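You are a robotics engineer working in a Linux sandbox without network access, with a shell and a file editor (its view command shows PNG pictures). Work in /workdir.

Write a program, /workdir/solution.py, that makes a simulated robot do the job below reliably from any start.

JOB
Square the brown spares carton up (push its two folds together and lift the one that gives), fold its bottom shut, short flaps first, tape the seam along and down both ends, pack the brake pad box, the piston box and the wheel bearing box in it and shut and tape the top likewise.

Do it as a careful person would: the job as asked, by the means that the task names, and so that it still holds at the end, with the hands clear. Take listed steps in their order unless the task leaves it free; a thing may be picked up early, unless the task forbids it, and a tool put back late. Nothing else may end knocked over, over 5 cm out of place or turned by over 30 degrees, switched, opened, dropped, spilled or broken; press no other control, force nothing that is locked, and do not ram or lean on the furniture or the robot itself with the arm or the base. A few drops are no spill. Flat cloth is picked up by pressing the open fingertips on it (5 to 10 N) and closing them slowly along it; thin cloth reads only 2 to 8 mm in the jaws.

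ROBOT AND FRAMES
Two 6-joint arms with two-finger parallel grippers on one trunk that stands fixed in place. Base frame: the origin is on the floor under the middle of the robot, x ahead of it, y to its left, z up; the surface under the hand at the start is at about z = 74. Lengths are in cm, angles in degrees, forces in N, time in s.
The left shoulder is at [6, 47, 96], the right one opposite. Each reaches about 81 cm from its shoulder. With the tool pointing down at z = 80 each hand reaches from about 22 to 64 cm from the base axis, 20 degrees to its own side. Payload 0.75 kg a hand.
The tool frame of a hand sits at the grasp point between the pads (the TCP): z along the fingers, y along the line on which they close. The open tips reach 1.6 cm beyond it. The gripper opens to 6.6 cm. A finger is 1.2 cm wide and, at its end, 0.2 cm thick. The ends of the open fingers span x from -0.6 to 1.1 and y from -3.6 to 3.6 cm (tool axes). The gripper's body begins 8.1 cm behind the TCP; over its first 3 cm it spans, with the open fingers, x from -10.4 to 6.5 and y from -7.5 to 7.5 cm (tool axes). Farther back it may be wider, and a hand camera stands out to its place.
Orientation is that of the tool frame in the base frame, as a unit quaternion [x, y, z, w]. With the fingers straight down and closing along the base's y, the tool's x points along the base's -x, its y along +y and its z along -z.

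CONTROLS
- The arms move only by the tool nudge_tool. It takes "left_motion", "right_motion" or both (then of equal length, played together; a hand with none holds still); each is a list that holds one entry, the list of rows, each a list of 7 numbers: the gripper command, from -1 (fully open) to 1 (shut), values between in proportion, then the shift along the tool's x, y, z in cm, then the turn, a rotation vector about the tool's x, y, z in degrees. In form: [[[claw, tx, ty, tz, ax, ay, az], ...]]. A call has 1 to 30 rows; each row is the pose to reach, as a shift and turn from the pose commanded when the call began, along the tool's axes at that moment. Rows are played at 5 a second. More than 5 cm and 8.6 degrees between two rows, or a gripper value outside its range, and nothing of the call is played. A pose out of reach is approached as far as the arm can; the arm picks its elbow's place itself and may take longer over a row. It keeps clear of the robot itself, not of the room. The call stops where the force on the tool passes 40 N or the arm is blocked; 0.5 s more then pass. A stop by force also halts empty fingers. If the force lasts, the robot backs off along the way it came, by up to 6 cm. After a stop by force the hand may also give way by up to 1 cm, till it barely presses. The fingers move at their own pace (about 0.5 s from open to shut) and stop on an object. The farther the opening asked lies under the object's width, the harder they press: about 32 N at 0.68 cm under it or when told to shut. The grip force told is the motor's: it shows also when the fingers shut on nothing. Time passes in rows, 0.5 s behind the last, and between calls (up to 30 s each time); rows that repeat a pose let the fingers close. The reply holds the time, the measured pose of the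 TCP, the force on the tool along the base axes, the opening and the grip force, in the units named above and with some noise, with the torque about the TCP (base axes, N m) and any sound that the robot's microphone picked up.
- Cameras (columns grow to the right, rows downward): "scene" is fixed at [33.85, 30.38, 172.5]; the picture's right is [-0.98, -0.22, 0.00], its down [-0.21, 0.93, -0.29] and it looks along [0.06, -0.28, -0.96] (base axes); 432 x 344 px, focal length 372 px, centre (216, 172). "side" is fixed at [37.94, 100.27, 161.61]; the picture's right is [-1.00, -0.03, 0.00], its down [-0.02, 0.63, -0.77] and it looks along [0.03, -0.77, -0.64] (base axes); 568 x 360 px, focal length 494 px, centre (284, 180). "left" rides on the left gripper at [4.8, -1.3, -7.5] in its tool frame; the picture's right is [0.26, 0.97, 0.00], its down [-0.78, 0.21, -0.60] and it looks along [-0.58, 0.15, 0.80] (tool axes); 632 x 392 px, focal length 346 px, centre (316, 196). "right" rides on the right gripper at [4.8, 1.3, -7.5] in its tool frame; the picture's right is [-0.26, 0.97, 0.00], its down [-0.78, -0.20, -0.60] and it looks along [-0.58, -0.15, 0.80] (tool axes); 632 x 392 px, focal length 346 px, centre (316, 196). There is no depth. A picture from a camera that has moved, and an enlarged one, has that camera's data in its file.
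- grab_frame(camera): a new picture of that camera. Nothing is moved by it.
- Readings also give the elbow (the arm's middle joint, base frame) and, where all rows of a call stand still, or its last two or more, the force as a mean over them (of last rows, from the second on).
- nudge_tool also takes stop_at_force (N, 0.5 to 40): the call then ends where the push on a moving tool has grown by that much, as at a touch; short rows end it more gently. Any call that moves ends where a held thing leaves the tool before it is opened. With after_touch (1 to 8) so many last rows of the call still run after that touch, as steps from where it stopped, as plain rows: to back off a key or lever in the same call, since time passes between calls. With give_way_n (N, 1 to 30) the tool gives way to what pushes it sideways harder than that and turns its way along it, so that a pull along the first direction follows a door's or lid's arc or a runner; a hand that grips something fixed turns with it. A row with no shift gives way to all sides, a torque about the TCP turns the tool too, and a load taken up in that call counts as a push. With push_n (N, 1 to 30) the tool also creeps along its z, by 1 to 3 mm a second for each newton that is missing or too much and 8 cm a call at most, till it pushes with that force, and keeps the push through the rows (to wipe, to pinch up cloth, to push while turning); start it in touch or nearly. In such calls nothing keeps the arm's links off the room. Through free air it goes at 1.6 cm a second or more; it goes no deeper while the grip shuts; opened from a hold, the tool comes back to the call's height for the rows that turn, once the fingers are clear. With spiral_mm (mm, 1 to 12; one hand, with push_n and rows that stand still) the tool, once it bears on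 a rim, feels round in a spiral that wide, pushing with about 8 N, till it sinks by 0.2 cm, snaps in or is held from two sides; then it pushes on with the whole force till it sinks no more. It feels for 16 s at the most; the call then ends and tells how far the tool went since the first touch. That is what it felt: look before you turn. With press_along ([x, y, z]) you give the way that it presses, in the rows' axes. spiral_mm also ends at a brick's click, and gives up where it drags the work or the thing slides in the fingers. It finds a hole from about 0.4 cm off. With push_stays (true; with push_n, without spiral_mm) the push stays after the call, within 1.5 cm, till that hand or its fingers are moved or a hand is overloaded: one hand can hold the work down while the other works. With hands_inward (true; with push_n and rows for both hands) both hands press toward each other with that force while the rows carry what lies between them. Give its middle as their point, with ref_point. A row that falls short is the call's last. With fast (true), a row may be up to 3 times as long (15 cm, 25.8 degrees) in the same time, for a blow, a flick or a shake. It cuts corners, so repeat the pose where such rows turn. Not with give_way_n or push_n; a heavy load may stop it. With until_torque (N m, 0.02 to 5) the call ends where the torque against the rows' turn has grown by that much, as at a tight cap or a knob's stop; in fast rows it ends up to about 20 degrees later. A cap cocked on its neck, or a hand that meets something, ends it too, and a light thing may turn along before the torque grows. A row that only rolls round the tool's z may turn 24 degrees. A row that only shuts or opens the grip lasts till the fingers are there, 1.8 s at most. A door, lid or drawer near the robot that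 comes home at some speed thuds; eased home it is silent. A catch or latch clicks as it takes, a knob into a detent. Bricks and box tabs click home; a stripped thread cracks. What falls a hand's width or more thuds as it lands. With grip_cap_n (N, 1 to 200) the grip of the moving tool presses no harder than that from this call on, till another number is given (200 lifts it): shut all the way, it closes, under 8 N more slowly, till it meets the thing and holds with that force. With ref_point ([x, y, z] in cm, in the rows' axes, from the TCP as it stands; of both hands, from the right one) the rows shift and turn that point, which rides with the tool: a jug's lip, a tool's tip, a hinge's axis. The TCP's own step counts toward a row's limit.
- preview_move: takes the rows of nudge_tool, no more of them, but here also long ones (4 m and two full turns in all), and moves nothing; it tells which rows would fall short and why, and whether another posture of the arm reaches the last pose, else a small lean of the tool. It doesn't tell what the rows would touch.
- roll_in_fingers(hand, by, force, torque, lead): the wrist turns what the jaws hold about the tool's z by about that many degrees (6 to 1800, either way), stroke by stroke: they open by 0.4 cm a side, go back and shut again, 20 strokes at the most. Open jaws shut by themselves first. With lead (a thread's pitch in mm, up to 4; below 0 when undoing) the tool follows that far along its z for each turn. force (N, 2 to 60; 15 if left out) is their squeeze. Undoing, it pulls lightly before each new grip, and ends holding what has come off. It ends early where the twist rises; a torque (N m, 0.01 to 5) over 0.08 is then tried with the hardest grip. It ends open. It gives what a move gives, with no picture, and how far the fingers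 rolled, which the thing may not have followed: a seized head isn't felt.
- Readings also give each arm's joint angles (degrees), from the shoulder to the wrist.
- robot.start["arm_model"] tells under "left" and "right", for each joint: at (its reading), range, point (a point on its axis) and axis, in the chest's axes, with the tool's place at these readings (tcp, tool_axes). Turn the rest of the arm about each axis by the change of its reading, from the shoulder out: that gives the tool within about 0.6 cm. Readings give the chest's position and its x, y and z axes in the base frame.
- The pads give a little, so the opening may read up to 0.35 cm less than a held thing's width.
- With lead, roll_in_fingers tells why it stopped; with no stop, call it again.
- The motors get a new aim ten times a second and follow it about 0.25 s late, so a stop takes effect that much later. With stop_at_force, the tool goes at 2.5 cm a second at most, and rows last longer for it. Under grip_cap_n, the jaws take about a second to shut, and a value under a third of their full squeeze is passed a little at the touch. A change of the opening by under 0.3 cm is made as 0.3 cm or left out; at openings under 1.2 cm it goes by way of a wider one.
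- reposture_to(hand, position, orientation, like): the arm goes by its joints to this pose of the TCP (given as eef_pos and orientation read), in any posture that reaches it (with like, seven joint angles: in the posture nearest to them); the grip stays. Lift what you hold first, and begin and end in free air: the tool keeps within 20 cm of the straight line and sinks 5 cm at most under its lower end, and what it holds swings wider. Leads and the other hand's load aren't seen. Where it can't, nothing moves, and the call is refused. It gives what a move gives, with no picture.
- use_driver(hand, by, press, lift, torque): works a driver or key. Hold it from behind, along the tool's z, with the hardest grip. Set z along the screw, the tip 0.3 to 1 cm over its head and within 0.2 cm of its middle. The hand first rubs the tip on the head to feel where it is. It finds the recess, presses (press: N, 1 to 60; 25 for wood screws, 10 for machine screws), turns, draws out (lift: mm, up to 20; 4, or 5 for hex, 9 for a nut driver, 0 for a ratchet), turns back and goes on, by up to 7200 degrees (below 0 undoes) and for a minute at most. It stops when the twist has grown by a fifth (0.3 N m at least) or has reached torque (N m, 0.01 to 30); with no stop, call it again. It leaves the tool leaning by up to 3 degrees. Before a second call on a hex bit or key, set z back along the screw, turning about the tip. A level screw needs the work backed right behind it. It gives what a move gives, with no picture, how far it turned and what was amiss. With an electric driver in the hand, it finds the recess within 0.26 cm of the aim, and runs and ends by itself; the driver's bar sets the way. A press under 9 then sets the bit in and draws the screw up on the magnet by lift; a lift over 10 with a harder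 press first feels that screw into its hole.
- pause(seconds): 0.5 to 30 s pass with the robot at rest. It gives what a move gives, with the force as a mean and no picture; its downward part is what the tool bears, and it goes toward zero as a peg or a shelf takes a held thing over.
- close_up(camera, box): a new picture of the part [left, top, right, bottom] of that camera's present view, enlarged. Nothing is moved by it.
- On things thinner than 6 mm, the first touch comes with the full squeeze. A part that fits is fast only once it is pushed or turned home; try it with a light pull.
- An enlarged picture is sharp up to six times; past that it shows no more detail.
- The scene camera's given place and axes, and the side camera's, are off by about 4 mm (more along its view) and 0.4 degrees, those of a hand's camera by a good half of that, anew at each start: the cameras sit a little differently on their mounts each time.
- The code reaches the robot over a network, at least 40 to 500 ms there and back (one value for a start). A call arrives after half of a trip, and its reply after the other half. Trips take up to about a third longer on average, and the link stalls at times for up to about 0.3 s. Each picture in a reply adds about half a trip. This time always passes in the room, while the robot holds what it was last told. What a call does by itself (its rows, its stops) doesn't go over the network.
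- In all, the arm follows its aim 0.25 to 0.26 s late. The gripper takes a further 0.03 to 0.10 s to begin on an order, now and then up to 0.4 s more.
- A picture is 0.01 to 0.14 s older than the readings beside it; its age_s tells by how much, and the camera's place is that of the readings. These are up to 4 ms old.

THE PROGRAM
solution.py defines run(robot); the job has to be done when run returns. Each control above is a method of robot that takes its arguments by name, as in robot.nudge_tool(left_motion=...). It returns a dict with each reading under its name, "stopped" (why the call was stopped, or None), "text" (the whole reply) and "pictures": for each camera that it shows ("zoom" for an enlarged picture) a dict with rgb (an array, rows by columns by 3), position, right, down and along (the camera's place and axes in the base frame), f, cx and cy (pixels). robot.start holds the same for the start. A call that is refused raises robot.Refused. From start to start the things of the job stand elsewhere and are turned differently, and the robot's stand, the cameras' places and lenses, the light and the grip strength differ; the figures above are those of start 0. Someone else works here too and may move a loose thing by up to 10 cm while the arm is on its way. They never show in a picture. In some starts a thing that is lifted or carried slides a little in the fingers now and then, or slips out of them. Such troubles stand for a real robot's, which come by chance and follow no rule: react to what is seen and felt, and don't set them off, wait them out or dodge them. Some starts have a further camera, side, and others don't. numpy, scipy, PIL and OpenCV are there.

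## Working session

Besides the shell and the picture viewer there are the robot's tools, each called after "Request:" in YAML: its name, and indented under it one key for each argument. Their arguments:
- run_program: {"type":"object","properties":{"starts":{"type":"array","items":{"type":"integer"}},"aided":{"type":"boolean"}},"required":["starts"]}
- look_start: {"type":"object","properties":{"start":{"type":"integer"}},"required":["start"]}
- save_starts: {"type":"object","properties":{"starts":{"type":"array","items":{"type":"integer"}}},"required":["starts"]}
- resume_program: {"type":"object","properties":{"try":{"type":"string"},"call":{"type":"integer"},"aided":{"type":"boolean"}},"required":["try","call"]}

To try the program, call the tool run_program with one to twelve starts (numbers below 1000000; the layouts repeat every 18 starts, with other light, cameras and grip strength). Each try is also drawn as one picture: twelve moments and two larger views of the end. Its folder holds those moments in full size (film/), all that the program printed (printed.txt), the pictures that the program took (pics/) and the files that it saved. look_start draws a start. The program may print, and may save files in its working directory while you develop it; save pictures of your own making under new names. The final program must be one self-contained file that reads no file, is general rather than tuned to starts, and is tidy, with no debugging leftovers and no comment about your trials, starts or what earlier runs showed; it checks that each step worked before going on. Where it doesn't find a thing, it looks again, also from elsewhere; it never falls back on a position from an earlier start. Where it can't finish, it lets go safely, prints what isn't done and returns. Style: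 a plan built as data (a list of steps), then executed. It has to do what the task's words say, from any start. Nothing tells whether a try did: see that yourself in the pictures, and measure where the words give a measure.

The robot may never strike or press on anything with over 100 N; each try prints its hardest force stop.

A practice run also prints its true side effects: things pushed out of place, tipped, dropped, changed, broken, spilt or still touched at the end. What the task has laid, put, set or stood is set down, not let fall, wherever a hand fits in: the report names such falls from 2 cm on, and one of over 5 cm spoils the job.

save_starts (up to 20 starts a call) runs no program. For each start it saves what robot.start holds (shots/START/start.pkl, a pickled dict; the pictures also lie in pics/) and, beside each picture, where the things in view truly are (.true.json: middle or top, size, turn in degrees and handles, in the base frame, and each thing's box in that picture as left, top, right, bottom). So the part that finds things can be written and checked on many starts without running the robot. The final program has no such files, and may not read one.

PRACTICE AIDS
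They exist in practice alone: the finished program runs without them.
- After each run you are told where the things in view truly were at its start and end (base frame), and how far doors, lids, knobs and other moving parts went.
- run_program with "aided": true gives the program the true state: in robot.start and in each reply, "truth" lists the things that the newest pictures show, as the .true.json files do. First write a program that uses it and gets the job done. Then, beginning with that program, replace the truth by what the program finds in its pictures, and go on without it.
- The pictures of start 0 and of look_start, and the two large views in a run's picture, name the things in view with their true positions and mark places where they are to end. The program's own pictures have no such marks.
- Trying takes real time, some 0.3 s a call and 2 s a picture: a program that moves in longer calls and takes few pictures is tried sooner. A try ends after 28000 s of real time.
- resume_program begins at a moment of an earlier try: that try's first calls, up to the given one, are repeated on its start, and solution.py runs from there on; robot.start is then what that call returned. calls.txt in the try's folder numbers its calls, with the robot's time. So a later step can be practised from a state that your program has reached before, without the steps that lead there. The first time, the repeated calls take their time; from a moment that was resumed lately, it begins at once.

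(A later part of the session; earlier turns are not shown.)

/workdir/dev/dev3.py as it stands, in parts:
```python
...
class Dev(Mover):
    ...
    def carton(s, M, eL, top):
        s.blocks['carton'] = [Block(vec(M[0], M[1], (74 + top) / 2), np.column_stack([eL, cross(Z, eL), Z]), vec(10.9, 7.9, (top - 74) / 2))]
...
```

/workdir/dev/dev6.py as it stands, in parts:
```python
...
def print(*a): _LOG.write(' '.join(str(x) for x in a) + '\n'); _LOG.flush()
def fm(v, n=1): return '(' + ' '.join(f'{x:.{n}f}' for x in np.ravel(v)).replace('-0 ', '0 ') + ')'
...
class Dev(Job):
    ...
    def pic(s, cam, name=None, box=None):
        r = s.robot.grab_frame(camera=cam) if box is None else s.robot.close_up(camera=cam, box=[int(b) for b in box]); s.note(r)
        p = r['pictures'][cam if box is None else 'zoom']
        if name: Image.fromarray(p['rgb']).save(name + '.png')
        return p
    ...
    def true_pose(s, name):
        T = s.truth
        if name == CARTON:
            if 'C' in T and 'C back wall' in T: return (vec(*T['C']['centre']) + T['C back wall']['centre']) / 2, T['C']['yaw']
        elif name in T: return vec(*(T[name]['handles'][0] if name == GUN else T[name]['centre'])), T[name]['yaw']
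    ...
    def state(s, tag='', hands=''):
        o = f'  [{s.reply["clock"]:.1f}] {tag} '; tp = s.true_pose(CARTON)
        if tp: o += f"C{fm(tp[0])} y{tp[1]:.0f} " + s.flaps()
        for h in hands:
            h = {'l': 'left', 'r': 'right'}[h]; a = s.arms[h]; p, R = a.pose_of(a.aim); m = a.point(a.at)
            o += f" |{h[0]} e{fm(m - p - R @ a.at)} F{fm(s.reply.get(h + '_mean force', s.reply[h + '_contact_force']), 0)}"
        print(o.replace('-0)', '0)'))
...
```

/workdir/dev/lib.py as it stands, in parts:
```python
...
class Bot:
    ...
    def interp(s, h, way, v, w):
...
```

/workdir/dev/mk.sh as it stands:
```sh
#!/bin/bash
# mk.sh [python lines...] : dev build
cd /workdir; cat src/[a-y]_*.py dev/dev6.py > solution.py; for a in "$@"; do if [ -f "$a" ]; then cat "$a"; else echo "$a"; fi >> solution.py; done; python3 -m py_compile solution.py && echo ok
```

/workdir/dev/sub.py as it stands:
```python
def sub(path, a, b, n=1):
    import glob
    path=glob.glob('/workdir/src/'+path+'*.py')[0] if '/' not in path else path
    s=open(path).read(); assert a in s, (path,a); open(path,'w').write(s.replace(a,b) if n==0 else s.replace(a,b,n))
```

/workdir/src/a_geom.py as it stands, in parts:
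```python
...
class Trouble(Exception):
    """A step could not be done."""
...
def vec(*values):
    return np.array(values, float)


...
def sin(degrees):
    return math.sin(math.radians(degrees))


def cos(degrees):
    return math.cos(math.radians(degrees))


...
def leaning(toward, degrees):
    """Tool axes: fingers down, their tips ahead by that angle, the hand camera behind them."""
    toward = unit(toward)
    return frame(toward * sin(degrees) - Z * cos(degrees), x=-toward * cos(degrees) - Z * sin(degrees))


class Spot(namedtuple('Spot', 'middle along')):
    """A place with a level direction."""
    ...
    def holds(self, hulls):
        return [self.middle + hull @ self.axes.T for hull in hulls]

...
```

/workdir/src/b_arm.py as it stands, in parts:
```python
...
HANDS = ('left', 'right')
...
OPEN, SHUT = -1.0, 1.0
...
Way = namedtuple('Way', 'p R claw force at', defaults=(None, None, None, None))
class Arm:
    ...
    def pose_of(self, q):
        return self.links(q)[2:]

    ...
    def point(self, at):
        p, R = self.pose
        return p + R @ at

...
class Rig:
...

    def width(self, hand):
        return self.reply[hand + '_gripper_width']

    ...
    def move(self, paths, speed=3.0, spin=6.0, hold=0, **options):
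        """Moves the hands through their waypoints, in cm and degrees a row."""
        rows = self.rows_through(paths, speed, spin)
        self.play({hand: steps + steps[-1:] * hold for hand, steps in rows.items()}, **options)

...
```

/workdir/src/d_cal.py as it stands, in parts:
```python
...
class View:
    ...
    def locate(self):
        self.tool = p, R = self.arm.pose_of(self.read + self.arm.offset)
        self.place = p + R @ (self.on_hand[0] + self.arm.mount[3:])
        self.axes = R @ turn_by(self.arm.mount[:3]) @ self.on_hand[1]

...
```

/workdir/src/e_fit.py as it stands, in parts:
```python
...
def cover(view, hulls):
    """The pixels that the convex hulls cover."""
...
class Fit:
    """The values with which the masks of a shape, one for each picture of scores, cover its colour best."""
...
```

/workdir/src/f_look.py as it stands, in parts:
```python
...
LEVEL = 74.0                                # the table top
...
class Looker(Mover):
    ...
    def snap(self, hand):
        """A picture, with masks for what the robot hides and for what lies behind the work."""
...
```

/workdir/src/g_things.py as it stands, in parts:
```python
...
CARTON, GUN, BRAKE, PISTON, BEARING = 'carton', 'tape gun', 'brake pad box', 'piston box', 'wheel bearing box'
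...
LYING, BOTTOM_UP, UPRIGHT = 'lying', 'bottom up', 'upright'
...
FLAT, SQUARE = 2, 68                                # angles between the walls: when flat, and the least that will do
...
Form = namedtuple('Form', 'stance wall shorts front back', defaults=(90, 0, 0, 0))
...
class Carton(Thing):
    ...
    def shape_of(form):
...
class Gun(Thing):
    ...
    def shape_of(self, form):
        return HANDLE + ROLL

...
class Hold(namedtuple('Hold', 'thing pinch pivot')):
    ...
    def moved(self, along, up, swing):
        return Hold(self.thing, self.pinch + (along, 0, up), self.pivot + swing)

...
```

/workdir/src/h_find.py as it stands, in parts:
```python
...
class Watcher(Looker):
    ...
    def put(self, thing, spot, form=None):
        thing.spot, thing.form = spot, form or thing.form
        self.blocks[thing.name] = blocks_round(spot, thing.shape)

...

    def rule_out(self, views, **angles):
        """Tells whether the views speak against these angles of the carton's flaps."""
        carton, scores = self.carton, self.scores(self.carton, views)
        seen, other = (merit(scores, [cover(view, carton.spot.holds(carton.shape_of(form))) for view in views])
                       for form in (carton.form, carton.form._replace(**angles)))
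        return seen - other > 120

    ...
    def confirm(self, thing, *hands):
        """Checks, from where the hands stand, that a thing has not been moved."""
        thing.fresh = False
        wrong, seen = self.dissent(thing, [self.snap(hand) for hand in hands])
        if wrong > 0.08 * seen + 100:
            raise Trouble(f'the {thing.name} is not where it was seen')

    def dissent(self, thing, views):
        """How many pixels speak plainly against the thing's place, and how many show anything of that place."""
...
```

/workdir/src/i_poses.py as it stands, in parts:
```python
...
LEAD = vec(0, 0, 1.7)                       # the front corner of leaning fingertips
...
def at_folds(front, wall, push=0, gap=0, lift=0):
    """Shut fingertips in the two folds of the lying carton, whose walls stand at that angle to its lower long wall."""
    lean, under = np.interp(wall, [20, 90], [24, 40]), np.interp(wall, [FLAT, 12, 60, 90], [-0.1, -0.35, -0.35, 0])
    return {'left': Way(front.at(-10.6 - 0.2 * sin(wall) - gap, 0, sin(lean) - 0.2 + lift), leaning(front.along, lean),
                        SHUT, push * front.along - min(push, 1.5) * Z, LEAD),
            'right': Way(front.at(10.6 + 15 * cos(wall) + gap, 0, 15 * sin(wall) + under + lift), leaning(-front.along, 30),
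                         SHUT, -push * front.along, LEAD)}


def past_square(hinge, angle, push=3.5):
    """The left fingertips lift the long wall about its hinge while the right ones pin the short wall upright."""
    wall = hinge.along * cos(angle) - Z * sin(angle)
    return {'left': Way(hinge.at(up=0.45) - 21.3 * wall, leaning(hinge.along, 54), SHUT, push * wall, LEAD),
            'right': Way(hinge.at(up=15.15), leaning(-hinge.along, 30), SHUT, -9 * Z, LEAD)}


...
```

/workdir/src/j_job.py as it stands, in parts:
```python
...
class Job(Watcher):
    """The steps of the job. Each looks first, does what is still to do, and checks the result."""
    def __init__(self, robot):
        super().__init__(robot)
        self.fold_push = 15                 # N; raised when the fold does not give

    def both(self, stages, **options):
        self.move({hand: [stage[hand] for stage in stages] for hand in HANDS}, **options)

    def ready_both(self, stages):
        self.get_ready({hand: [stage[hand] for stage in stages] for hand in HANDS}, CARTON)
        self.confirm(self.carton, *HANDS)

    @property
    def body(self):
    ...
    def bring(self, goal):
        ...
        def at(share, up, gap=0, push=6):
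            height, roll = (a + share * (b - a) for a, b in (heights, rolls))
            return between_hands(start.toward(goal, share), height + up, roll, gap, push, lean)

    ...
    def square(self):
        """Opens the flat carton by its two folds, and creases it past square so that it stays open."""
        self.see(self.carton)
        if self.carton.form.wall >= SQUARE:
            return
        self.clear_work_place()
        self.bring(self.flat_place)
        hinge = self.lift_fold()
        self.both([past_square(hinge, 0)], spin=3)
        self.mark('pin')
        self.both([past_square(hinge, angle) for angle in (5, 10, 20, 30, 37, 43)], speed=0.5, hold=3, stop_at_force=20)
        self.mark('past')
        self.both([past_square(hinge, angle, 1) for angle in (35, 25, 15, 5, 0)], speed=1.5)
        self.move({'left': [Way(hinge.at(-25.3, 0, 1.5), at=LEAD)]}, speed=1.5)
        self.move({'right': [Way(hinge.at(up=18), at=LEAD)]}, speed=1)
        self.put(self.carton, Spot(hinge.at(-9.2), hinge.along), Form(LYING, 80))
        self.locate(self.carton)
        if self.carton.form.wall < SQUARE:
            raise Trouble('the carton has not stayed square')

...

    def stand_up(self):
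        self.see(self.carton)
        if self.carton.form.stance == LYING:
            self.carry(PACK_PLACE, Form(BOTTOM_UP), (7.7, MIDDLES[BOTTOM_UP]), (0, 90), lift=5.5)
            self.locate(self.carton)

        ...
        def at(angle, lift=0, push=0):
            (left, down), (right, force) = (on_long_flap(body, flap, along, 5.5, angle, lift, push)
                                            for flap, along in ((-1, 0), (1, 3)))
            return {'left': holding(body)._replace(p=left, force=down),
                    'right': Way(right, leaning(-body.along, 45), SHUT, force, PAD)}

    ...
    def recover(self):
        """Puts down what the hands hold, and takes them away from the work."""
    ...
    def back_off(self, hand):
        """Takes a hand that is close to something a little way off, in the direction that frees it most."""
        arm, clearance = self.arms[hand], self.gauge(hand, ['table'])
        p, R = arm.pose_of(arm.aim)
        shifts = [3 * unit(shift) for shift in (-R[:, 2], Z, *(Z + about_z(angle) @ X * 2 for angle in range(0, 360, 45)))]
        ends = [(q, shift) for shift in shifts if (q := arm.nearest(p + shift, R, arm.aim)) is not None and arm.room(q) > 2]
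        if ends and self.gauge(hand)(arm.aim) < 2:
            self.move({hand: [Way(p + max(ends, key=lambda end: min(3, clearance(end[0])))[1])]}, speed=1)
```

```bash
cd /workdir && cat runs/133_start110/log.txt | cut -c1-170 | sed 's/b(0 0 0 0) t(0 0 0 0)//'
```

```text
resumed 219.5 219.3
  [237] v31 confirm carton 4/95200 err(0.88 0.33 0.83)
  [243.7] push  C(39.7 -9.9 74.7) y-90 W(2)  |l e(0.5 0.1 0.2) F(0 19 6) |r e(0.3 -0.2 -0.0) F(-2 -20 2)
  [246.0] give  C(39.8 -9.9 75.2) y-90 W(7)  |l e(0.5 0.0 0.2) F(0 18 4) |r e(0.4 -0.2 0.0) F(3 -17 -3)
  [249.1] mid  C(39.7 -9.1 78.2) y-89 W(30)  |l e(0.3 0.0 0.2) F(5 6 -2) |r e(0.4 -0.2 0.3) F(-1 -10 0)
  [254.6] risen  C(39.7 -2.8 82.2) y-89 W(88)  |l e(0.2 0.1 0.2) F(-1 4 4) |r e(0.6 -0.5 0.3) F(-4 -6 6)
  [257.6] pin 1.5 1.5 C(39.6 -2.2 81.8) y-89 W(90)  |l e(0.3 0.3 -0.0) F(0 2 2) |r e(0.3 -0.1 0.2) F(-4 -4 16)
  [260.7]   at 10 C(39.6 -2.2 81.8) y-89 W(90)  |l e(0.6 0.6 -0.2) F(3 3 -4) |r e(0.3 -0.1 0.2) F(-3 -4 16)
  [264.8] pin 1.5 3.5 C(39.6 -2.2 81.8) y-89 W(91)  |l e(0.5 0.2 0.0) F(-2 6 2) |r e(0.3 -0.1 0.2) F(-2 -3 16)
  [268.0]   at 10 C(39.7 -2.2 81.8) y-89 W(91)  |l e(0.5 0.6 -0.3) F(4 5 -4) |r e(0.3 -0.1 0.2) F(-3 -4 16)
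  [272.1] pin 1.5 6 C(39.7 -2.2 81.8) y-89 W(91)  |l e(0.4 0.2 0.2) F(-2 8 2) |r e(0.3 -0.1 0.2) F(-2 -3 16)
  [275.3]   at 10 C(39.7 -2.2 81.8) y-89 W(91)  |l e(0.3 0.6 -0.3) F(4 6 -5) |r e(0.4 -0.1 0.2) F(-2 -4 17)
  [279.4] pin 0.6 3.5 C(39.7 -2.2 81.8) y-89 W(91)  |l e(0.3 0.1 0.1) F(-2 5 1) |r e(0.4 -0.1 0.2) F(-1 -2 16)
  [282.6]   at 10 C(39.7 -2.2 81.8) y-89 W(91)  |l e(0.4 0.5 -0.3) F(4 5 -5) |r e(0.4 -0.1 0.2) F(-1 -3 16)
  [286.7] pin 0.3 3.5 C(39.7 -2.2 81.8) y-89 W(91)  |l e(0.4 0.1 0.1) F(-3 6 2) |r e(0.4 -0.0 0.2) F(-1 -2 16)
  [289.8]   at 10 C(39.7 -2.3 81.8) y-89 W(91)  |l e(0.3 0.5 -0.4) F(4 5 -5) |r e(0.4 -0.0 0.2) F(-2 -3 16)
  [294.0] pin 0 0 C(39.7 -2.3 81.8) y-89 W(91)  |l e(0.4 0.1 0.3) F(-3 2 5) |r e(0.4 -0.0 0.2) F(-1 -2 16)
  [297.1]   at 10 C(39.7 -2.3 81.8) y-89 W(91)  |l e(0.3 0.5 -0.2) F(4 1 -4) |r e(0.4 -0.0 0.2) F(-1 -2 16)
  [301.2] pin 0 3.5 C(39.7 -2.3 81.8) y-89 W(91)  |l e(0.5 0.1 0.4) F(-2 5 3) |r e(0.4 -0.0 0.2) F(0 -2 16)
  [304.4]   at 10 C(39.7 -2.3 81.8) y-89 W(92)  |l e(0.2 0.5 -0.3) F(3 5 -5) |r e(0.4 -0.0 0.2) F(-1 -3 17)
real 174 clock 306.4
```

```bash
cd /workdir && cat > dev/e61.py <<'E'
def at_folds(front, wall, push=0, gap=0, lift=0):
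    lean, under = np.interp(wall, *LEANS), np.interp(wall, [FLAT, 12, 60, 90], [-0.1, -0.35, -0.35, 0])
    return {'left': Way(front.at(-10.6 - 0.2 * sin(wall) - gap, 0, sin(lean) - 0.2 + lift), leaning(front.along, lean),
                        SHUT, push * front.along - min(push, 1.5) * Z, LEAD),
            'right': Way(front.at(10.6 + 15 * cos(wall) + gap, 0, 15 * sin(wall) + under + lift), leaning(-front.along, 30),
                         SHUT, -push * front.along, LEAD)}
def main(b):
    self = b
    spot, wall = self.carton.spot, self.carton.form.wall
    front, wall = Spot(spot.at(-7.5 * cos(wall)), spot.along), max(FLAT, wall - 6)
    def pushing(angle, share=1):
        return at_folds(front, angle, share * np.interp(angle, [8, 16, 30, 40, 88], [self.fold_push, 11, 8, 6, ENDPUSH]))
    def rep(tag):
        b.pic('scene'); T = b.truth
        b.state(tag + ' ride %.2f' % (T['C left wall']['centre'][2] - T['C right wall']['centre'][2] - 0.35 * cos(T['C left wall']['now']) if 'C right wall' in T else np.nan), 'lr')
    come = [at_folds(front, wall, 0, gap, lift) for gap, lift in ((2, 4), (1.3, 0.5), (0.6, 0.1), (0.4, 0))]
    begin, rise = ([pushing(angle) for angle in np.linspace(*ends, 7)[1:]] for ends in ((wall + 6, 30), (30, 88)))
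    self.ready_both(come + begin + rise)
    self.both(come[1:2], speed=1.2); self.both(come[2:], speed=0.4)
    self.both([pushing(wall, share) for share in np.linspace(0.1, 1, 10)], hold=1)
    self.both([pushing(wall + 3), pushing(wall + 6)], speed=0.2); rep('give')
    self.both(begin, speed=0.6); rep('mid')
    for k, r in enumerate(rise):
        self.both([r], speed=0.8); rep(f'r{k}')
    if 'AFTER' in globals(): AFTER(b, front, rep)
E
bash dev/mk.sh "FROM='131_start110'" "MARKS=False" dev/e61.py "LEANS=[20,90],[24,30]; ENDPUSH=1"
```

```text
ok
```

Request:
resume_program:
  try: "131_start110"
  call: 110
  aided: true

```text
start 110: the program ran to its end; ended at 260 s after 25 calls; force stops 0; side effects: spares carton right is still touched; spares carton back is still touched; spares carton left is still touched; picture: runs/134_start110/film.png
truly, at the start (base frame, cm): brake pad box middle [51.9, 9.3, 75.5], turned -140.0 degrees; brown spares carton inside top [28.6, -6.9, 81.8], turned -85.0 degrees; piston box middle [36.2, 22.0, 76.6], turned -92.0 degrees; wheel bearing box middle [57.3, 26.5, 75.4], turned -11.0 degrees; brown spares carton left bottom flap middle [24.4, -4.3, 74.8], turned to 0.0 degrees (shut 90.0, open 0.0); brown spares carton left wall middle [32.8, -3.6, 74.8], turned to 2.0 degrees (shut 90.0, open 0.0); brown spares carton front bottom flap middle [24.2, -7.3, 74.2], turned to 0.0 degrees (shut 90.0, open 0.0); brown spares carton left top flap middle [41.3, -2.8, 74.8], turned to 0.0 degrees (shut 90.0, open 0.0); brown spares carton back bottom flap middle [25.6, -22.3, 75.1], turned to 0.0 degrees (shut 90.0, open 0.0); brown spares carton back wall middle [34.4, -21.5, 75.1], turned to 178.0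 degrees (shut 90.0, open 0.0); brown spares carton front top flap middle [41.9, -5.8, 74.2], turned to 0.0 degrees (shut 90.0, open 0.0); brown spares carton back top flap middle [43.3, -20.7, 75.1], turned to 0.0 degrees (shut 90.0, open 0.0)
truly, at the end (base frame, cm): brown spares carton middle [40.5, -1.8, 74.2], turned -89.0 degrees; brake pad box middle [53.0, 17.8, 75.5], turned 149.0 degrees; brown spares carton inside top [36.0, -1.8, 81.9], turned -89.0 degrees; piston box middle [27.1, 19.1, 76.6], turned -121.0 degrees; wheel bearing box middle [57.3, 26.5, 75.4], turned -11.0 degrees; brown spares carton left wall middle [40.4, 7.4, 81.8], turned to 78.6 degrees (shut 90.0, open 0.0); brown spares carton right wall middle [40.6, -13.9, 81.7], turned to 78.6 degrees (shut 90.0, open 0.0); brown spares carton left top flap middle [48.9, 7.5, 81.8], turned to 0.0 degrees (shut 90.0, open 0.0); brown spares carton left bottom flap middle [31.9, 7.3, 81.8], turned to 0.4 degrees (shut 90.0, open 0.0); brown spares carton back wall middle [40.5, -4.7, 89.3], turned to 101.4 degrees (shut 90.0, open 0.0); brown spares carton right top flap middle [49.1, -13.8, 81.7], turned to -0.0 degrees (shut 90.0, open 0.0); brown spares carton right bottom flap middle [32.1, -14.0, 81.7], turned to -0.0 degrees (shut 90.0, open 0.0); brown spares carton back top flap middle [49.4, -4.6, 89.3], turned to 0.0 degrees (shut 90.0, open 0.0); brown spares carton front top flap middle [49.4, -1.7, 74.2], turned to 0.0 degrees (shut 90.0, open 0.0); brown spares carton back bottom flap middle [31.6, -4.8, 89.3], turned to 0.0 degrees (shut 90.0, open 0.0); brown spares carton front bottom flap middle [31.6, -1.8, 74.2], turned to 0.0 degrees (shut 90.0, open 0.0)
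truly, parts that move: brown spares carton left bottom flap turns from 90 (shut) to 0 (open) degrees: 0 at the start, 0 to 0.4 on the way, 0.4 at the end; brown spares carton left wall turns from 90 (shut) to 0 (open) degrees: 2 at the start, 2 to 78.6 on the way, 78.6 at the end; brown spares carton front bottom flap turns from 90 (shut) to 0 (open) degrees: 0 at the start, 0 to 0 on the way, 0 at the end; brown spares carton left top flap turns from 90 (shut) to 0 (open) degrees: 0 at the start, 0 to 0 on the way, 0 at the end; brown spares carton back bottom flap turns from 90 (shut) to 0 (open) degrees: 0 at the start, 0 to 0 on the way, 0 at the end; brown spares carton back wall turns from 90 (shut) to 0 (open) degrees: 178 at the start, 101.4 to 178 on the way, 101.4 at the end; brown spares carton front top flap turns from 90 (shut) to 0 (open) degrees: 0 at the start, 0 to 0 on the way, 0 at the end; brown spares carton back top flap turns from 90 (shut) to 0 (open) degrees: 0 at the start, 0 to 0 on the way, 0 at the end
```

```bash
cd /workdir && cat runs/134_start110/log.txt | cut -c1-170 | sed 's/b(0 0 0 0) t(0 0 0 0)//'
```

```text
resumed 219.5 219.3
  [237] v31 confirm carton 42/94996 err(0.88 0.33 0.83)
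  [245.9] give ride 0.15 C(39.9 -9.9 75.2) y-89 W(7)  |l e(0.4 0.0 0.2) F(-2 20 3) |r e(0.3 -0.2 0.0) F(2 -17 -4)
  [249.3] mid ride 0.10 C(39.8 -9.1 78.1) y-89 W(30)  |l e(0.3 -0.0 0.2) F(5 5 -3) |r e(0.4 -0.3 0.3) F(0 -10 0)
  [251.0] r0 ride 0.23 C(39.8 -8.3 79.2) y-89 W(40)  |l e(0.3 0.0 0.2) F(5 3 -1) |r e(0.5 -0.2 0.4) F(-1 -8 1)
  [252.8] r1 ride 0.27 C(39.8 -7.4 80.2) y-89 W(50)  |l e(0.3 0.0 0.2) F(4 3 -3) |r e(0.5 -0.2 0.4) F(-1 -7 1)
  [254.5] r2 ride 0.33 C(39.8 -6.3 80.9) y-89 W(60)  |l e(0.3 0.0 0.2) F(4 2 -1) |r e(0.3 -0.0 0.6) F(-1 -4 1)
  [256.2] r3 ride 0.38 C(39.8 -5.2 81.5) y-89 W(70)  |l e(0.3 0.0 0.2) F(5 1 -2) |r e(0.2 -0.1 0.5) F(-3 -6 4)
  [258.0] r4 ride 0.42 C(39.8 -4.3 81.8) y-89 W(76)  |l e(0.3 0.1 0.2) F(3 1 -1) |r e(0.9 -0.8 0.2) F(-3 -9 4)
  [259.9] r5 ride 0.03 C(40.5 -3.2 81.8) y-89 W(79)  |l e(1.2 1.0 0.2) F(3 6 -1) |r e(1.6 -1.9 0.0) F(-4 -12 5)
real 75 clock 259.9
```

```bash
cd /workdir && cat > dev/e62.py <<'E'
LEANS=[20,85],[24,54]; ENDPUSH=3
def AFTER(b, front, rep):
    hinge = Spot(vec(*b.arms['left'].point(LEAD)[:2], LEVEL) + 21.3 * front.along, front.along)
    b.both([past_square(hinge, 0)], spin=3); rep('pin')
    for angles in ((5, 10), (15, 20), (30, 37, 43)):
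        b.both([past_square(hinge, angle) for angle in angles], speed=0.5, hold=1); rep(f'past{angles[-1]}')
E
bash dev/mk.sh "FROM='131_start110'" "MARKS=False" dev/e61.py dev/e62.py
```

```text
ok
```

Request:
resume_program:
  try: "131_start110"
  call: 110
  aided: true

```text
start 110: the program ran to its end; ended at 272 s after 33 calls; force stops 0; side effects: spares carton right is still touched; spares carton left is still touched; picture: runs/135_start110/film.png
truly, at the start (base frame, cm): brake pad box middle [51.9, 9.3, 75.5], turned -140.0 degrees; brown spares carton inside top [28.6, -6.9, 81.8], turned -85.0 degrees; piston box middle [36.2, 22.0, 76.6], turned -92.0 degrees; wheel bearing box middle [57.3, 26.5, 75.4], turned -11.0 degrees; brown spares carton left bottom flap middle [24.4, -4.3, 74.8], turned to 0.0 degrees (shut 90.0, open 0.0); brown spares carton left wall middle [32.8, -3.6, 74.8], turned to 2.0 degrees (shut 90.0, open 0.0); brown spares carton front bottom flap middle [24.2, -7.3, 74.2], turned to 0.0 degrees (shut 90.0, open 0.0); brown spares carton left top flap middle [41.3, -2.8, 74.8], turned to 0.0 degrees (shut 90.0, open 0.0); brown spares carton back bottom flap middle [25.6, -22.3, 75.1], turned to 0.0 degrees (shut 90.0, open 0.0); brown spares carton back wall middle [34.4, -21.5, 75.1], turned to 178.0 degrees (shut 90.0, open 0.0); brown spares carton front top flap middle [41.9, -5.8, 74.2], turned to 0.0 degrees (shut 90.0, open 0.0); brown spares carton back top flap middle [43.3, -20.7, 75.1], turned to 0.0 degrees (shut 90.0, open 0.0)
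truly, at the end (base frame, cm): brown spares carton middle [39.8, -5.2, 81.2], turned -90.0 degrees; brake pad box middle [53.0, 17.8, 75.5], turned 149.0 degrees; brown spares carton inside top [35.4, -10.3, 86.9], turned -90.0 degrees; piston box middle [27.1, 19.1, 76.6], turned -121.0 degrees; wheel bearing box middle [57.3, 26.5, 75.4], turned -11.0 degrees; brown spares carton left wall middle [39.8, 3.1, 95.8], turned to 135.0 degrees (shut 90.0, open 0.0); brown spares carton right wall middle [39.8, -12.9, 81.8], turned to 135.0 degrees (shut 90.0, open 0.0); brown spares carton back wall middle [39.8, -4.6, 96.4], turned to 45.0 degrees (shut 90.0, open 0.0); brown spares carton left bottom flap middle [31.3, 3.0, 95.8], turned to 0.4 degrees (shut 90.0, open 0.0); brown spares carton left top flap middle [48.3, 3.1, 95.8], turned to 0.0 degrees (shut 90.0, open 0.0); brown spares carton right top flap middle [48.3, -12.9, 81.7], turned to -0.0 degrees (shut 90.0, open 0.0); brown spares carton right bottom flap middle [31.3, -12.9, 81.8], turned to -0.0 degrees (shut 90.0, open 0.0); brown spares carton back top flap middle [48.7, -4.6, 96.4], turned to 0.0 degrees (shut 90.0, open 0.0); brown spares carton back bottom flap middle [31.0, -4.7, 96.4], turned to 0.0 degrees (shut 90.0, open 0.0); brown spares carton front bottom flap middle [30.9, -5.2, 81.2], turned to 0.0 degrees (shut 90.0, open 0.0); brown spares carton front top flap middle [48.7, -5.2, 81.2], turned to 0.0 degrees (shut 90.0, open 0.0)
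truly, parts that move: brown spares carton left bottom flap turns from 90 (shut) to 0 (open) degrees: 0 at the start, 0 to 0.4 on the way, 0.4 at the end; brown spares carton left wall turns from 90 (shut) to 0 (open) degrees: 2 at the start, 2 to 135 on the way, 135 at the end; brown spares carton front bottom flap turns from 90 (shut) to 0 (open) degrees: 0 at the start, 0 to 0 on the way, 0 at the end; brown spares carton left top flap turns from 90 (shut) to 0 (open) degrees: 0 at the start, 0 to 0 on the way, 0 at the end; brown spares carton back bottom flap turns from 90 (shut) to 0 (open) degrees: 0 at the start, 0 to 0 on the way, 0 at the end; brown spares carton back wall turns from 90 (shut) to 0 (open) degrees: 178 at the start, 45 to 178 on the way, 45 at the end; brown spares carton front top flap turns from 90 (shut) to 0 (open) degrees: 0 at the start, 0 to 0 on the way, 0 at the end; brown spares carton back top flap turns from 90 (shut) to 0 (open) degrees: 0 at the start, 0 to 0 on the way, 0 at the end
```

```bash
cd /workdir && cat runs/135_start110/log.txt | cut -c1-170 | sed 's/b(0 0 0 0) t(0 0 0 0)//'
```

```text
resumed 219.5 219.3
  [237] v31 confirm carton 44/94992 err(0.88 0.33 0.83)
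  [246.0] give ride 0.15 C(39.8 -9.9 75.2) y-90 W(7)  |l e(0.4 0.0 0.2) F(-2 20 3) |r e(0.3 -0.2 0.0) F(2 -17 -4)
  [249.3] mid ride 0.30 C(39.8 -9.0 78.2) y-89 W(30)  |l e(0.3 -0.0 0.2) F(4 6 -1) |r e(0.4 -0.2 0.4) F(1 -9 0)
  [251.1] r0 ride 0.33 C(39.8 -8.2 79.2) y-89 W(40)  |l e(0.2 0.0 0.2) F(3 4 0) |r e(0.4 -0.2 0.4) F(0 -7 0)
  [252.8] r1 ride 0.38 C(39.8 -7.2 80.3) y-89 W(51)  |l e(0.3 0.0 0.2) F(0 7 6) |r e(0.4 -0.0 0.5) F(0 -7 1)
  [254.6] r2 ride 0.53 C(39.8 -6.1 81.1) y-89 W(62)  |l e(0.3 -0.0 0.2) F(0 6 6) |r e(0.2 0.2 0.6) F(-1 -4 1)
  [256.6] r3 ride 0.59 C(39.7 -5.0 81.8) y-89 W(72)  |l e(0.2 -0.1 0.2) F(1 2 4) |r e(0.2 0.3 0.6) F(-4 -5 6)
  [258.4] r4 ride 0.75 C(39.7 -3.7 82.1) y-89 W(82)  |l e(0.2 -0.0 0.2) F(2 1 4) |r e(0.2 0.4 0.5) F(-4 -5 5)
  [260.1] r5 ride 0.71 C(39.6 -2.5 82.2) y-89 W(92)  |l e(0.2 -0.0 0.2) F(0 2 4) |r e(0.1 0.3 0.3) F(-2 -5 4)
  [261.3] pin ride 0.72 C(39.6 -2.1 82.2) y-89 W(94)  |l e(0.0 -0.0 0.3) F(-8 10 8) |r e(-0.1 0.4 0.2) F(-5 -2 16)
  [264.0] past10 ride 3.88 C(39.6 -2.3 83.8) y-89 W(103)  |l e(-0.2 -0.1 -0.3) F(4 0 -6) |r e(-0.1 0.4 0.1) F(-4 -2 14)
  [266.8] past20 ride 7.64 C(39.6 -2.9 85.6) y-89 W(114)  |l e(-0.3 -0.2 -0.3) F(-1 2 -4) |r e(-0.0 0.4 0.1) F(-3 -2 15)
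  [271.8] past43 ride 14.25 C(39.8 -4.9 88.8) y-90 W(135)  |l e(-0.0 0.2 -0.9) F(-1 3 -7) |r e(0.0 0.3 -0.1) F(-3 -4 16)
real 78 clock 271.8
```

```bash
cd /workdir && cp -r src old/src_135 && cat dev/sub.py && cat > tmp/ed.py <<'E'
import sys; sys.path.insert(0, 'dev')
from sub import sub
sub('i_', "np.interp(wall, [20, 90], [24, 40])", "np.interp(wall, [20, 85], [24, 54])")
s = open('src/j_job.py').read()
a, b = s.index("        hinge = self.lift_fold()\n"), s.index("    def stand_up(self):")
s = s[:a] + '''        self.crease_folds(self.lift_fold())
        self.locate(self.carton)
        if self.carton.form.wall < SQUARE:
            raise Trouble('the carton has not stayed square')

    def fold_stages(self):
        """The lying carton's lower wall, and the stages in which the fingertips come to its folds and lift one.
        Folds that were opened before give at once."""
        spot, wall = self.carton.spot, self.carton.form.wall
        front, middle = Spot(spot.at(-7.5 * cos(wall)), spot.along), max(30, wall + 15)

        def pushing(angle, share=1):
            share *= 1 if wall < FLAT + 2 else min(1, (angle - wall + 10) / 50)
            return at_folds(front, angle, share * np.interp(angle, [8, 16, 30, 40, 86], [self.fold_push, 11, 8, 6, 2.5]))

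        come = [at_folds(front, wall, 0, gap, lift) for gap, lift in ((2, 4), (1.3, 0.5), (0.6, 0.1), (0.4, 0))]
        push = [pushing(wall, share) for share in np.linspace(0.1, 1, 10)] + [pushing(wall + 3), pushing(wall + 6)]
        begin, rise = ([pushing(angle) for angle in np.linspace(*ends, 7)[1:]] for ends in ((wall + 6, middle), (middle, 86)))
        return front, come, push, begin, rise

    def lift_fold(self):
        """Pushes the folds together and lifts the right one till the short walls stand. Returns the lower wall."""
        front, come, push, begin, rise = self.fold_stages()
        views = self.ready_both(come + begin + rise)
        if self.opened:
            self.measure_wall(views)
            front, come, push, begin, rise = self.fold_stages()
        self.opened = True
        self.both(come[1:2], speed=1.2)
        self.both(come[2:], speed=0.4)
        self.both(push[:-2], hold=1)
        self.mark('push')
        self.both(push[-2:], speed=0.2)
        self.mark('give')
        self.both(begin, speed=0.6)
        self.mark('mid')
        if not -2.5 < (self.astray('right') - self.astray('left')) @ front.along < 1:
            self.fold_push += 3
            self.both([push[3], push[0], *come[1::-1]], speed=0.6)
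            raise Trouble('the fold has not given')
        self.both(rise, speed=0.8)
        self.mark('risen')
        return front

    def crease_folds(self, front):
        """Pins the right wall upright and lifts the left fold, so that the walls bend well past square."""
        hinge = Spot(vec(*self.arms['left'].point(LEAD)[:2], LEVEL) + 21.3 * front.along, front.along)
        for angles in ((0,), (5, 10, 15, 20), (30, 37, 43)):
            self.both([past_square(hinge, angle) for angle in angles], speed=0.5, spin=3, hold=2, stop_at_force=20)
            self.mark(f'past{angles[-1]}')
            if angles[-1] < 30 and (self.astray('right')[2] < -0.8 or self.astray('left') @ front.along < -0.9):
                self.both([past_square(hinge, 0, 1), *(at_folds(front, angle) for angle in (80, 60, 40)),
                           at_folds(front, 30, 0, 3), at_folds(front, 30, 0, 3, 6)], speed=1)
                raise Trouble('a fingertip has slipped from its fold')
        self.both([past_square(hinge, angle, 1) for angle in (35, 25, 15, 5, 0)], speed=1.5)
        self.move({'left': [Way(hinge.at(-25.3, 0, 1.5), at=LEAD)]}, speed=1.5)
        self.move({'right': [Way(hinge.at(up=18), at=LEAD)]}, speed=1)
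        self.put(self.carton, Spot(hinge.at(-9.2), hinge.along), Form(LYING, 80))

''' + s[b:]
open('src/j_job.py', 'w').write(s)
sub('j_', "        self.fold_push = 15                 # N; raised when the fold does not give\n",
    "        self.fold_push = 15                 # N; raised when the fold does not give\n        self.opened = False                 # whether the folds were pushed before\n")
sub('j_', "        self.confirm(self.carton, *HANDS)\n\n    @property", "        return self.confirm(self.carton, *HANDS)\n\n    @property")
sub('h_', '''that a thing has not been moved."""
        thing.fresh = False
        wrong, seen = self.dissent(thing, [self.snap(hand) for hand in hands])
        if wrong > 0.08 * seen + 100:
            raise Trouble(f'the {thing.name} is not where it was seen')
''', '''that a thing has not been moved. Returns the views."""
        thing.fresh, views = False, [self.snap(hand) for hand in hands]
        wrong, seen = self.dissent(thing, views)
        if wrong > 0.08 * seen + 100:
            raise Trouble(f'the {thing.name} is not where it was seen')
        return views
''')
sub('h_', "    def rule_out(self, views", '''    def measure_wall(self, views):
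        """Fits the angle of the lying carton's walls finely, to close pictures of its two folds."""
        carton = self.carton
        scores = self.scores(carton, views, carton.spot.holds(carton.shape))

        def placed(along, wall):
            return Spot(carton.spot.at(along), carton.spot.along), carton.form._replace(wall=wall)

        def masks(*values):
            spot, form = placed(*values)
            return [cover(view, spot.holds(carton.shape_of(form))) for view in views]

        self.put(carton, *placed(*Fit(scores, masks, (0, carton.form.wall), (0.2, 1.5)).values))

    def rule_out(self, views''')
sub('b_', "    def width(self, hand):", '''    def astray(self, hand):
        """How far a hand's working point stands from where it was sent."""
        arm = self.arms[hand]
        p, R = arm.pose_of(arm.aim)
        return arm.point(arm.at) - p - R @ arm.at

    def width(self, hand):''')
sub('b_', """                p, R = arm.pose_of(arm.aim)
                if np.linalg.norm(p + R @ arm.at - arm.point(arm.at)) > within:""", """                if np.linalg.norm(self.astray(hand)) > within:""")
E
python3 tmp/ed.py; cat > dev/e63.py <<'E'
class Dev(Dev):
    def measure_wall(s, views):
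        super().measure_wall(views); s.pic('scene'); tp = s.true_pose(CARTON)
        print('  measured wall %.1f' % s.carton.form.wall, 'true', s.truth['C left wall']['now'], 'err', fm((s.carton.spot.middle - tp[0])[:2], 2))
    def mark(b, tag):
        b.pic('scene'); T = b.truth
        b.state(tag + ' ride %.2f' % (T['C left wall']['centre'][2] - T['C right wall']['centre'][2] - 0.35 * cos(T['C left wall']['now'])), 'lr')
def main(b):
    b.opened = True
    for stop in (45, 65, 86, 86):
        b.bring(b.flat_place)
        stages = Job.fold_stages
        def cut(s):
            f, c, p, be, r = stages(s); k = max(1, round(6 * (stop - 30) / 56)); return f, c, p, be, r[:k]
        Dev.fold_stages = cut
        try: front = b.lift_fold()
        except Trouble as t: print('TROUBLE', t); b.recover(); continue
        b.both([at_folds(front, a) for a in range(stop - 5, 25, -15)] + [at_folds(front, 25, 0, 3), at_folds(front, 25, 0, 3, 6)], speed=1)
        b.locate(b.carton)
    Dev.fold_stages = stages
    b.square()
E
bash dev/mk.sh "FROM='131_start110'" "MARKS=False" dev/e63.py
```

```text
def sub(path, a, b, n=1):
    import glob
    path=glob.glob('/workdir/src/'+path+'*.py')[0] if '/' not in path else path
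    s=open(path).read(); assert a in s, (path,a); open(path,'w').write(s.replace(a,b) if n==0 else s.replace(a,b,n))
ok
```

Request:
resume_program:
  try: "131_start110"
  call: 110
  aided: true

```text
start 110: the program ran to its end; ended at 492 s after 122 calls; force stops 0; side effects: none; picture: runs/136_start110/film.png
truly, at the start (base frame, cm): brake pad box middle [51.9, 9.3, 75.5], turned -140.0 degrees; brown spares carton inside top [28.6, -6.9, 81.8], turned -85.0 degrees; piston box middle [36.2, 22.0, 76.6], turned -92.0 degrees; wheel bearing box middle [57.3, 26.5, 75.4], turned -11.0 degrees; brown spares carton left bottom flap middle [24.4, -4.3, 74.8], turned to 0.0 degrees (shut 90.0, open 0.0); brown spares carton left wall middle [32.8, -3.6, 74.8], turned to 2.0 degrees (shut 90.0, open 0.0); brown spares carton front bottom flap middle [24.2, -7.3, 74.2], turned to 0.0 degrees (shut 90.0, open 0.0); brown spares carton left top flap middle [41.3, -2.8, 74.8], turned to 0.0 degrees (shut 90.0, open 0.0); brown spares carton back bottom flap middle [25.6, -22.3, 75.1], turned to 0.0 degrees (shut 90.0, open 0.0); brown spares carton back wall middle [34.4, -21.5, 75.1], turned to 178.0 degrees (shut 90.0, open 0.0); brown spares carton front top flap middle [41.9, -5.8, 74.2], turned to 0.0 degrees (shut 90.0, open 0.0); brown spares carton back top flap middle [43.3, -20.7, 75.1], turned to 0.0 degrees (shut 90.0, open 0.0)
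truly, at the end (base frame, cm): brown spares carton middle [39.3, -4.7, 74.2], turned -92.0 degrees; brake pad box middle [53.0, 17.8, 75.5], turned 149.0 degrees; brown spares carton inside top [34.9, -4.6, 81.8], turned -92.0 degrees; piston box middle [27.1, 19.1, 76.6], turned -121.0 degrees; wheel bearing box middle [57.3, 26.5, 75.4], turned -11.0 degrees; brown spares carton left wall middle [39.5, -0.2, 78.9], turned to 35.4 degrees (shut 90.0, open 0.0); brown spares carton left top flap middle [48.0, -0.4, 78.9], turned to 0.0 degrees (shut 90.0, open 0.0); brown spares carton left bottom flap middle [31.0, 0.0, 78.9], turned to 0.4 degrees (shut 90.0, open 0.0); brown spares carton right wall middle [38.9, -21.4, 78.6], turned to 35.4 degrees (shut 90.0, open 0.0); brown spares carton right top flap middle [47.4, -21.6, 78.5], turned to -0.0 degrees (shut 90.0, open 0.0); brown spares carton back wall middle [39.0, -16.9, 83.2], turned to 144.6 degrees (shut 90.0, open 0.0); brown spares carton back top flap middle [47.9, -17.1, 83.2], turned to 0.0 degrees (shut 90.0, open 0.0); brown spares carton right bottom flap middle [30.4, -21.2, 78.5], turned to -0.0 degrees (shut 90.0, open 0.0); brown spares carton front top flap middle [48.2, -4.9, 74.2], turned to 0.2 degrees (shut 90.0, open 0.0); brown spares carton front bottom flap middle [30.5, -4.4, 74.2], turned to 0.1 degrees (shut 90.0, open 0.0); brown spares carton back bottom flap middle [30.1, -16.7, 83.2], turned to 0.0 degrees (shut 90.0, open 0.0)
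truly, parts that move: brown spares carton left bottom flap turns from 90 (shut) to 0 (open) degrees: 0 at the start, 0 to 0.4 on the way, 0.4 at the end; brown spares carton left wall turns from 90 (shut) to 0 (open) degrees: 2 at the start, 2 to 87.9 on the way, 35.4 at the end; brown spares carton front bottom flap turns from 90 (shut) to 0 (open) degrees: 0 at the start, 0 to 0.1 on the way, 0.1 at the end; brown spares carton left top flap turns from 90 (shut) to 0 (open) degrees: 0 at the start, 0 to 0 on the way, 0 at the end; brown spares carton back bottom flap turns from 90 (shut) to 0 (open) degrees: 0 at the start, 0 to 0 on the way, 0 at the end; brown spares carton back wall turns from 90 (shut) to 0 (open) degrees: 178 at the start, 92.1 to 178 on the way, 144.6 at the end; brown spares carton front top flap turns from 90 (shut) to 0 (open) degrees: 0 at the start, 0 to 0.2 on the way, 0.2 at the end; brown spares carton back top flap turns from 90 (shut) to 0 (open) degrees: 0 at the start, 0 to 0 on the way, 0 at the end
```

```bash
cd /workdir && cat runs/136_start110/log.txt | cut -c1-150 | sed 's/b(0 0 0 0) t(0 0 0 0)//' | grep -v -E "\] (give)"
```

```text
resumed 219.5 219.3
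  [237] v31 confirm carton 12/96501 err(0.88 0.33 0.83)
  measured wall 3.7 true 2.0 err (0.89 -0.10)
  [244.0] push ride 0.15 C(39.8 -10.5 74.7) y-90 W(2)  |l e(0.2 -0.0 0.3) F(-5 22 3) |r e(0.3 -0.3 -0.2) F(0 -19 1)
  [249.9] mid ride 0.30 C(39.8 -9.6 78.2) y-89 W(30)  |l e(0.3 -0.1 0.2) F(4 7 0) |r e(0.3 -0.3 0.4) F(0 -11 0)
  [252.6] risen ride 0.48 C(39.8 -7.9 80.2) y-89 W(50)  |l e(0.2 -0.1 0.2) F(0 7 6) |r e(0.4 -0.1 0.5) F(-1 -7 2)
  [275] v33 ok carton (13 0 0 0) (40.8 -9.5 -88.3) err(0.93 0.24 0.66) mis 0.005 firm 2169 next (22 0 0 0) -2348 W(15) 
  [292] v35 confirm carton 642/92449 err(0.93 0.24 0.66)
  measured wall 16.5 true 14.9 err (0.94 -0.11)
  [299.5] push ride 0.16 C(40.0 -10.2 76.3) y-90 W(15)  |l e(0.2 0.1 0.2) F(-6 9 8) |r e(0.3 -0.2 -0.0) F(-3 -6 2)
  [304.3] mid ride 0.20 C(40.0 -9.4 78.3) y-90 W(31)  |l e(0.4 0.1 0.2) F(5 2 0) |r e(0.4 -0.3 0.2) F(0 -6 -1)
  [308.0] risen ride 0.59 C(40.0 -5.6 81.7) y-90 W(71)  |l e(0.3 0.0 0.2) F(-1 5 7) |r e(0.0 0.4 0.6) F(-3 -4 2)
  [331] v37 ok carton (22 0 0 0) (41.0 -9.6 -88.8) err(0.96 0.16 1.19) mis 0.012 firm 1880 next (32 0 0 0) -2223 W(24) 
  [350] v39 confirm carton 902/98446 err(0.96 0.16 1.19)
  measured wall 25.7 true 24.0 err (0.97 -0.16)
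  [356.9] push ride 0.18 C(40.0 -10.5 77.4) y-90 W(24)  |l e(0.3 -0.0 0.2) F(-2 5 8) |r e(0.3 -0.4 0.0) F(-3 -5 2)
  [361.6] mid ride 0.33 C(40.0 -9.2 79.3) y-90 W(41)  |l e(0.2 0.0 0.2) F(2 2 1) |r e(0.1 -0.3 0.3) F(-1 -4 -1)
  [366.2] risen ride 0.78 C(39.9 -3.9 82.2) y-89 W(87)  |l e(0.1 0.1 0.2) F(-3 8 11) |r e(0.0 -0.2 0.3) F(-2 -5 3)
  [390] v41 ok carton (32 0 0 0) (41.0 -9.5 -89.5) err(0.78 0.32 0.50) mis 0.007 firm 2125 next (26 0 0 0) -2737 W(32) 
  [408] v43 confirm carton 99/112192 err(0.78 0.32 0.50)
  measured wall 33.4 true 31.7 err (0.79 -0.10)
  [415.3] push ride 0.20 C(40.3 -10.4 78.3) y-90 W(32)  |l e(0.4 0.0 0.2) F(-4 6 6) |r e(0.4 -0.4 -0.1) F(-2 -5 2)
  [420.1] mid ride 0.47 C(40.2 -9.0 80.2) y-90 W(49)  |l e(0.3 0.0 0.2) F(2 2 5) |r e(0.3 -0.1 0.4) F(0 -4 -1)
  [424.6] risen ride 0.79 C(40.2 -4.3 82.2) y-90 W(88)  |l e(0.3 0.1 0.2) F(3 2 7) |r e(0.1 0.0 0.3) F(-2 -3 3)
  [449] v45 ok carton (33 0 0 0) (41.1 -9.9 -89.5) err(0.80 0.29 0.49) mis 0.006 firm 2175 next (32 0 0 0) -300 W(32) 
  [467] v47 confirm carton 74/113969 err(0.80 0.29 0.49)
  measured wall 33.8 true 32.5 err (0.80 -0.03)
  [474.4] push ride 0.31 C(40.3 -10.7 78.7) y-90 W(34)  |l e(0.3 -0.1 0.2) F(-3 5 5) |r e(0.1 -0.3 -0.1) F(-2 -5 3)
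  [479.1] mid ride 0.48 C(40.3 -9.2 80.3) y-90 W(52)  |l e(0.3 -0.1 0.2) F(1 3 6) |r e(-0.1 0.0 -0.0) F(0 -2 -2)
  [483.8] risen ride -7.48 C(39.1 -5.3 86.0) y-92 W(59)  |l e(-0.2 -0.4 0.2) F(0 3 7) |r e(-0.5 0.3 -0.1) F(-3 -2 1)
  [485.7] past0 ride -7.37 C(38.8 -5.7 86.0) y-92 W(61)  |l e(-0.2 -0.5 0.4) F(-2 5 4) |r e(-0.5 -0.6 -1.6) F(-3 -3 1)
TROUBLE a fingertip has slipped from its fold Traceback (most recent call last):
  File "solution.py", line 1978, in run
    try: main(b)
         ~~~~^^^
  File "solution.py", line 2004, in main
    b.square()
    ~~~~~~~~^^
  File "solution.py", line 1372, in square
    self.crease_folds(self.lift_fold())
    ~~~~~~~~~~~~~~~~~^^^^^^^^^^^^^^^^^^
  File "solution.py", line 1425, in crease_folds
    raise Trouble('a fingertip has slipped from its fold')
<run_path>.Trouble: a fingertip has slipped from its fold

real 325 clock 492.1
```

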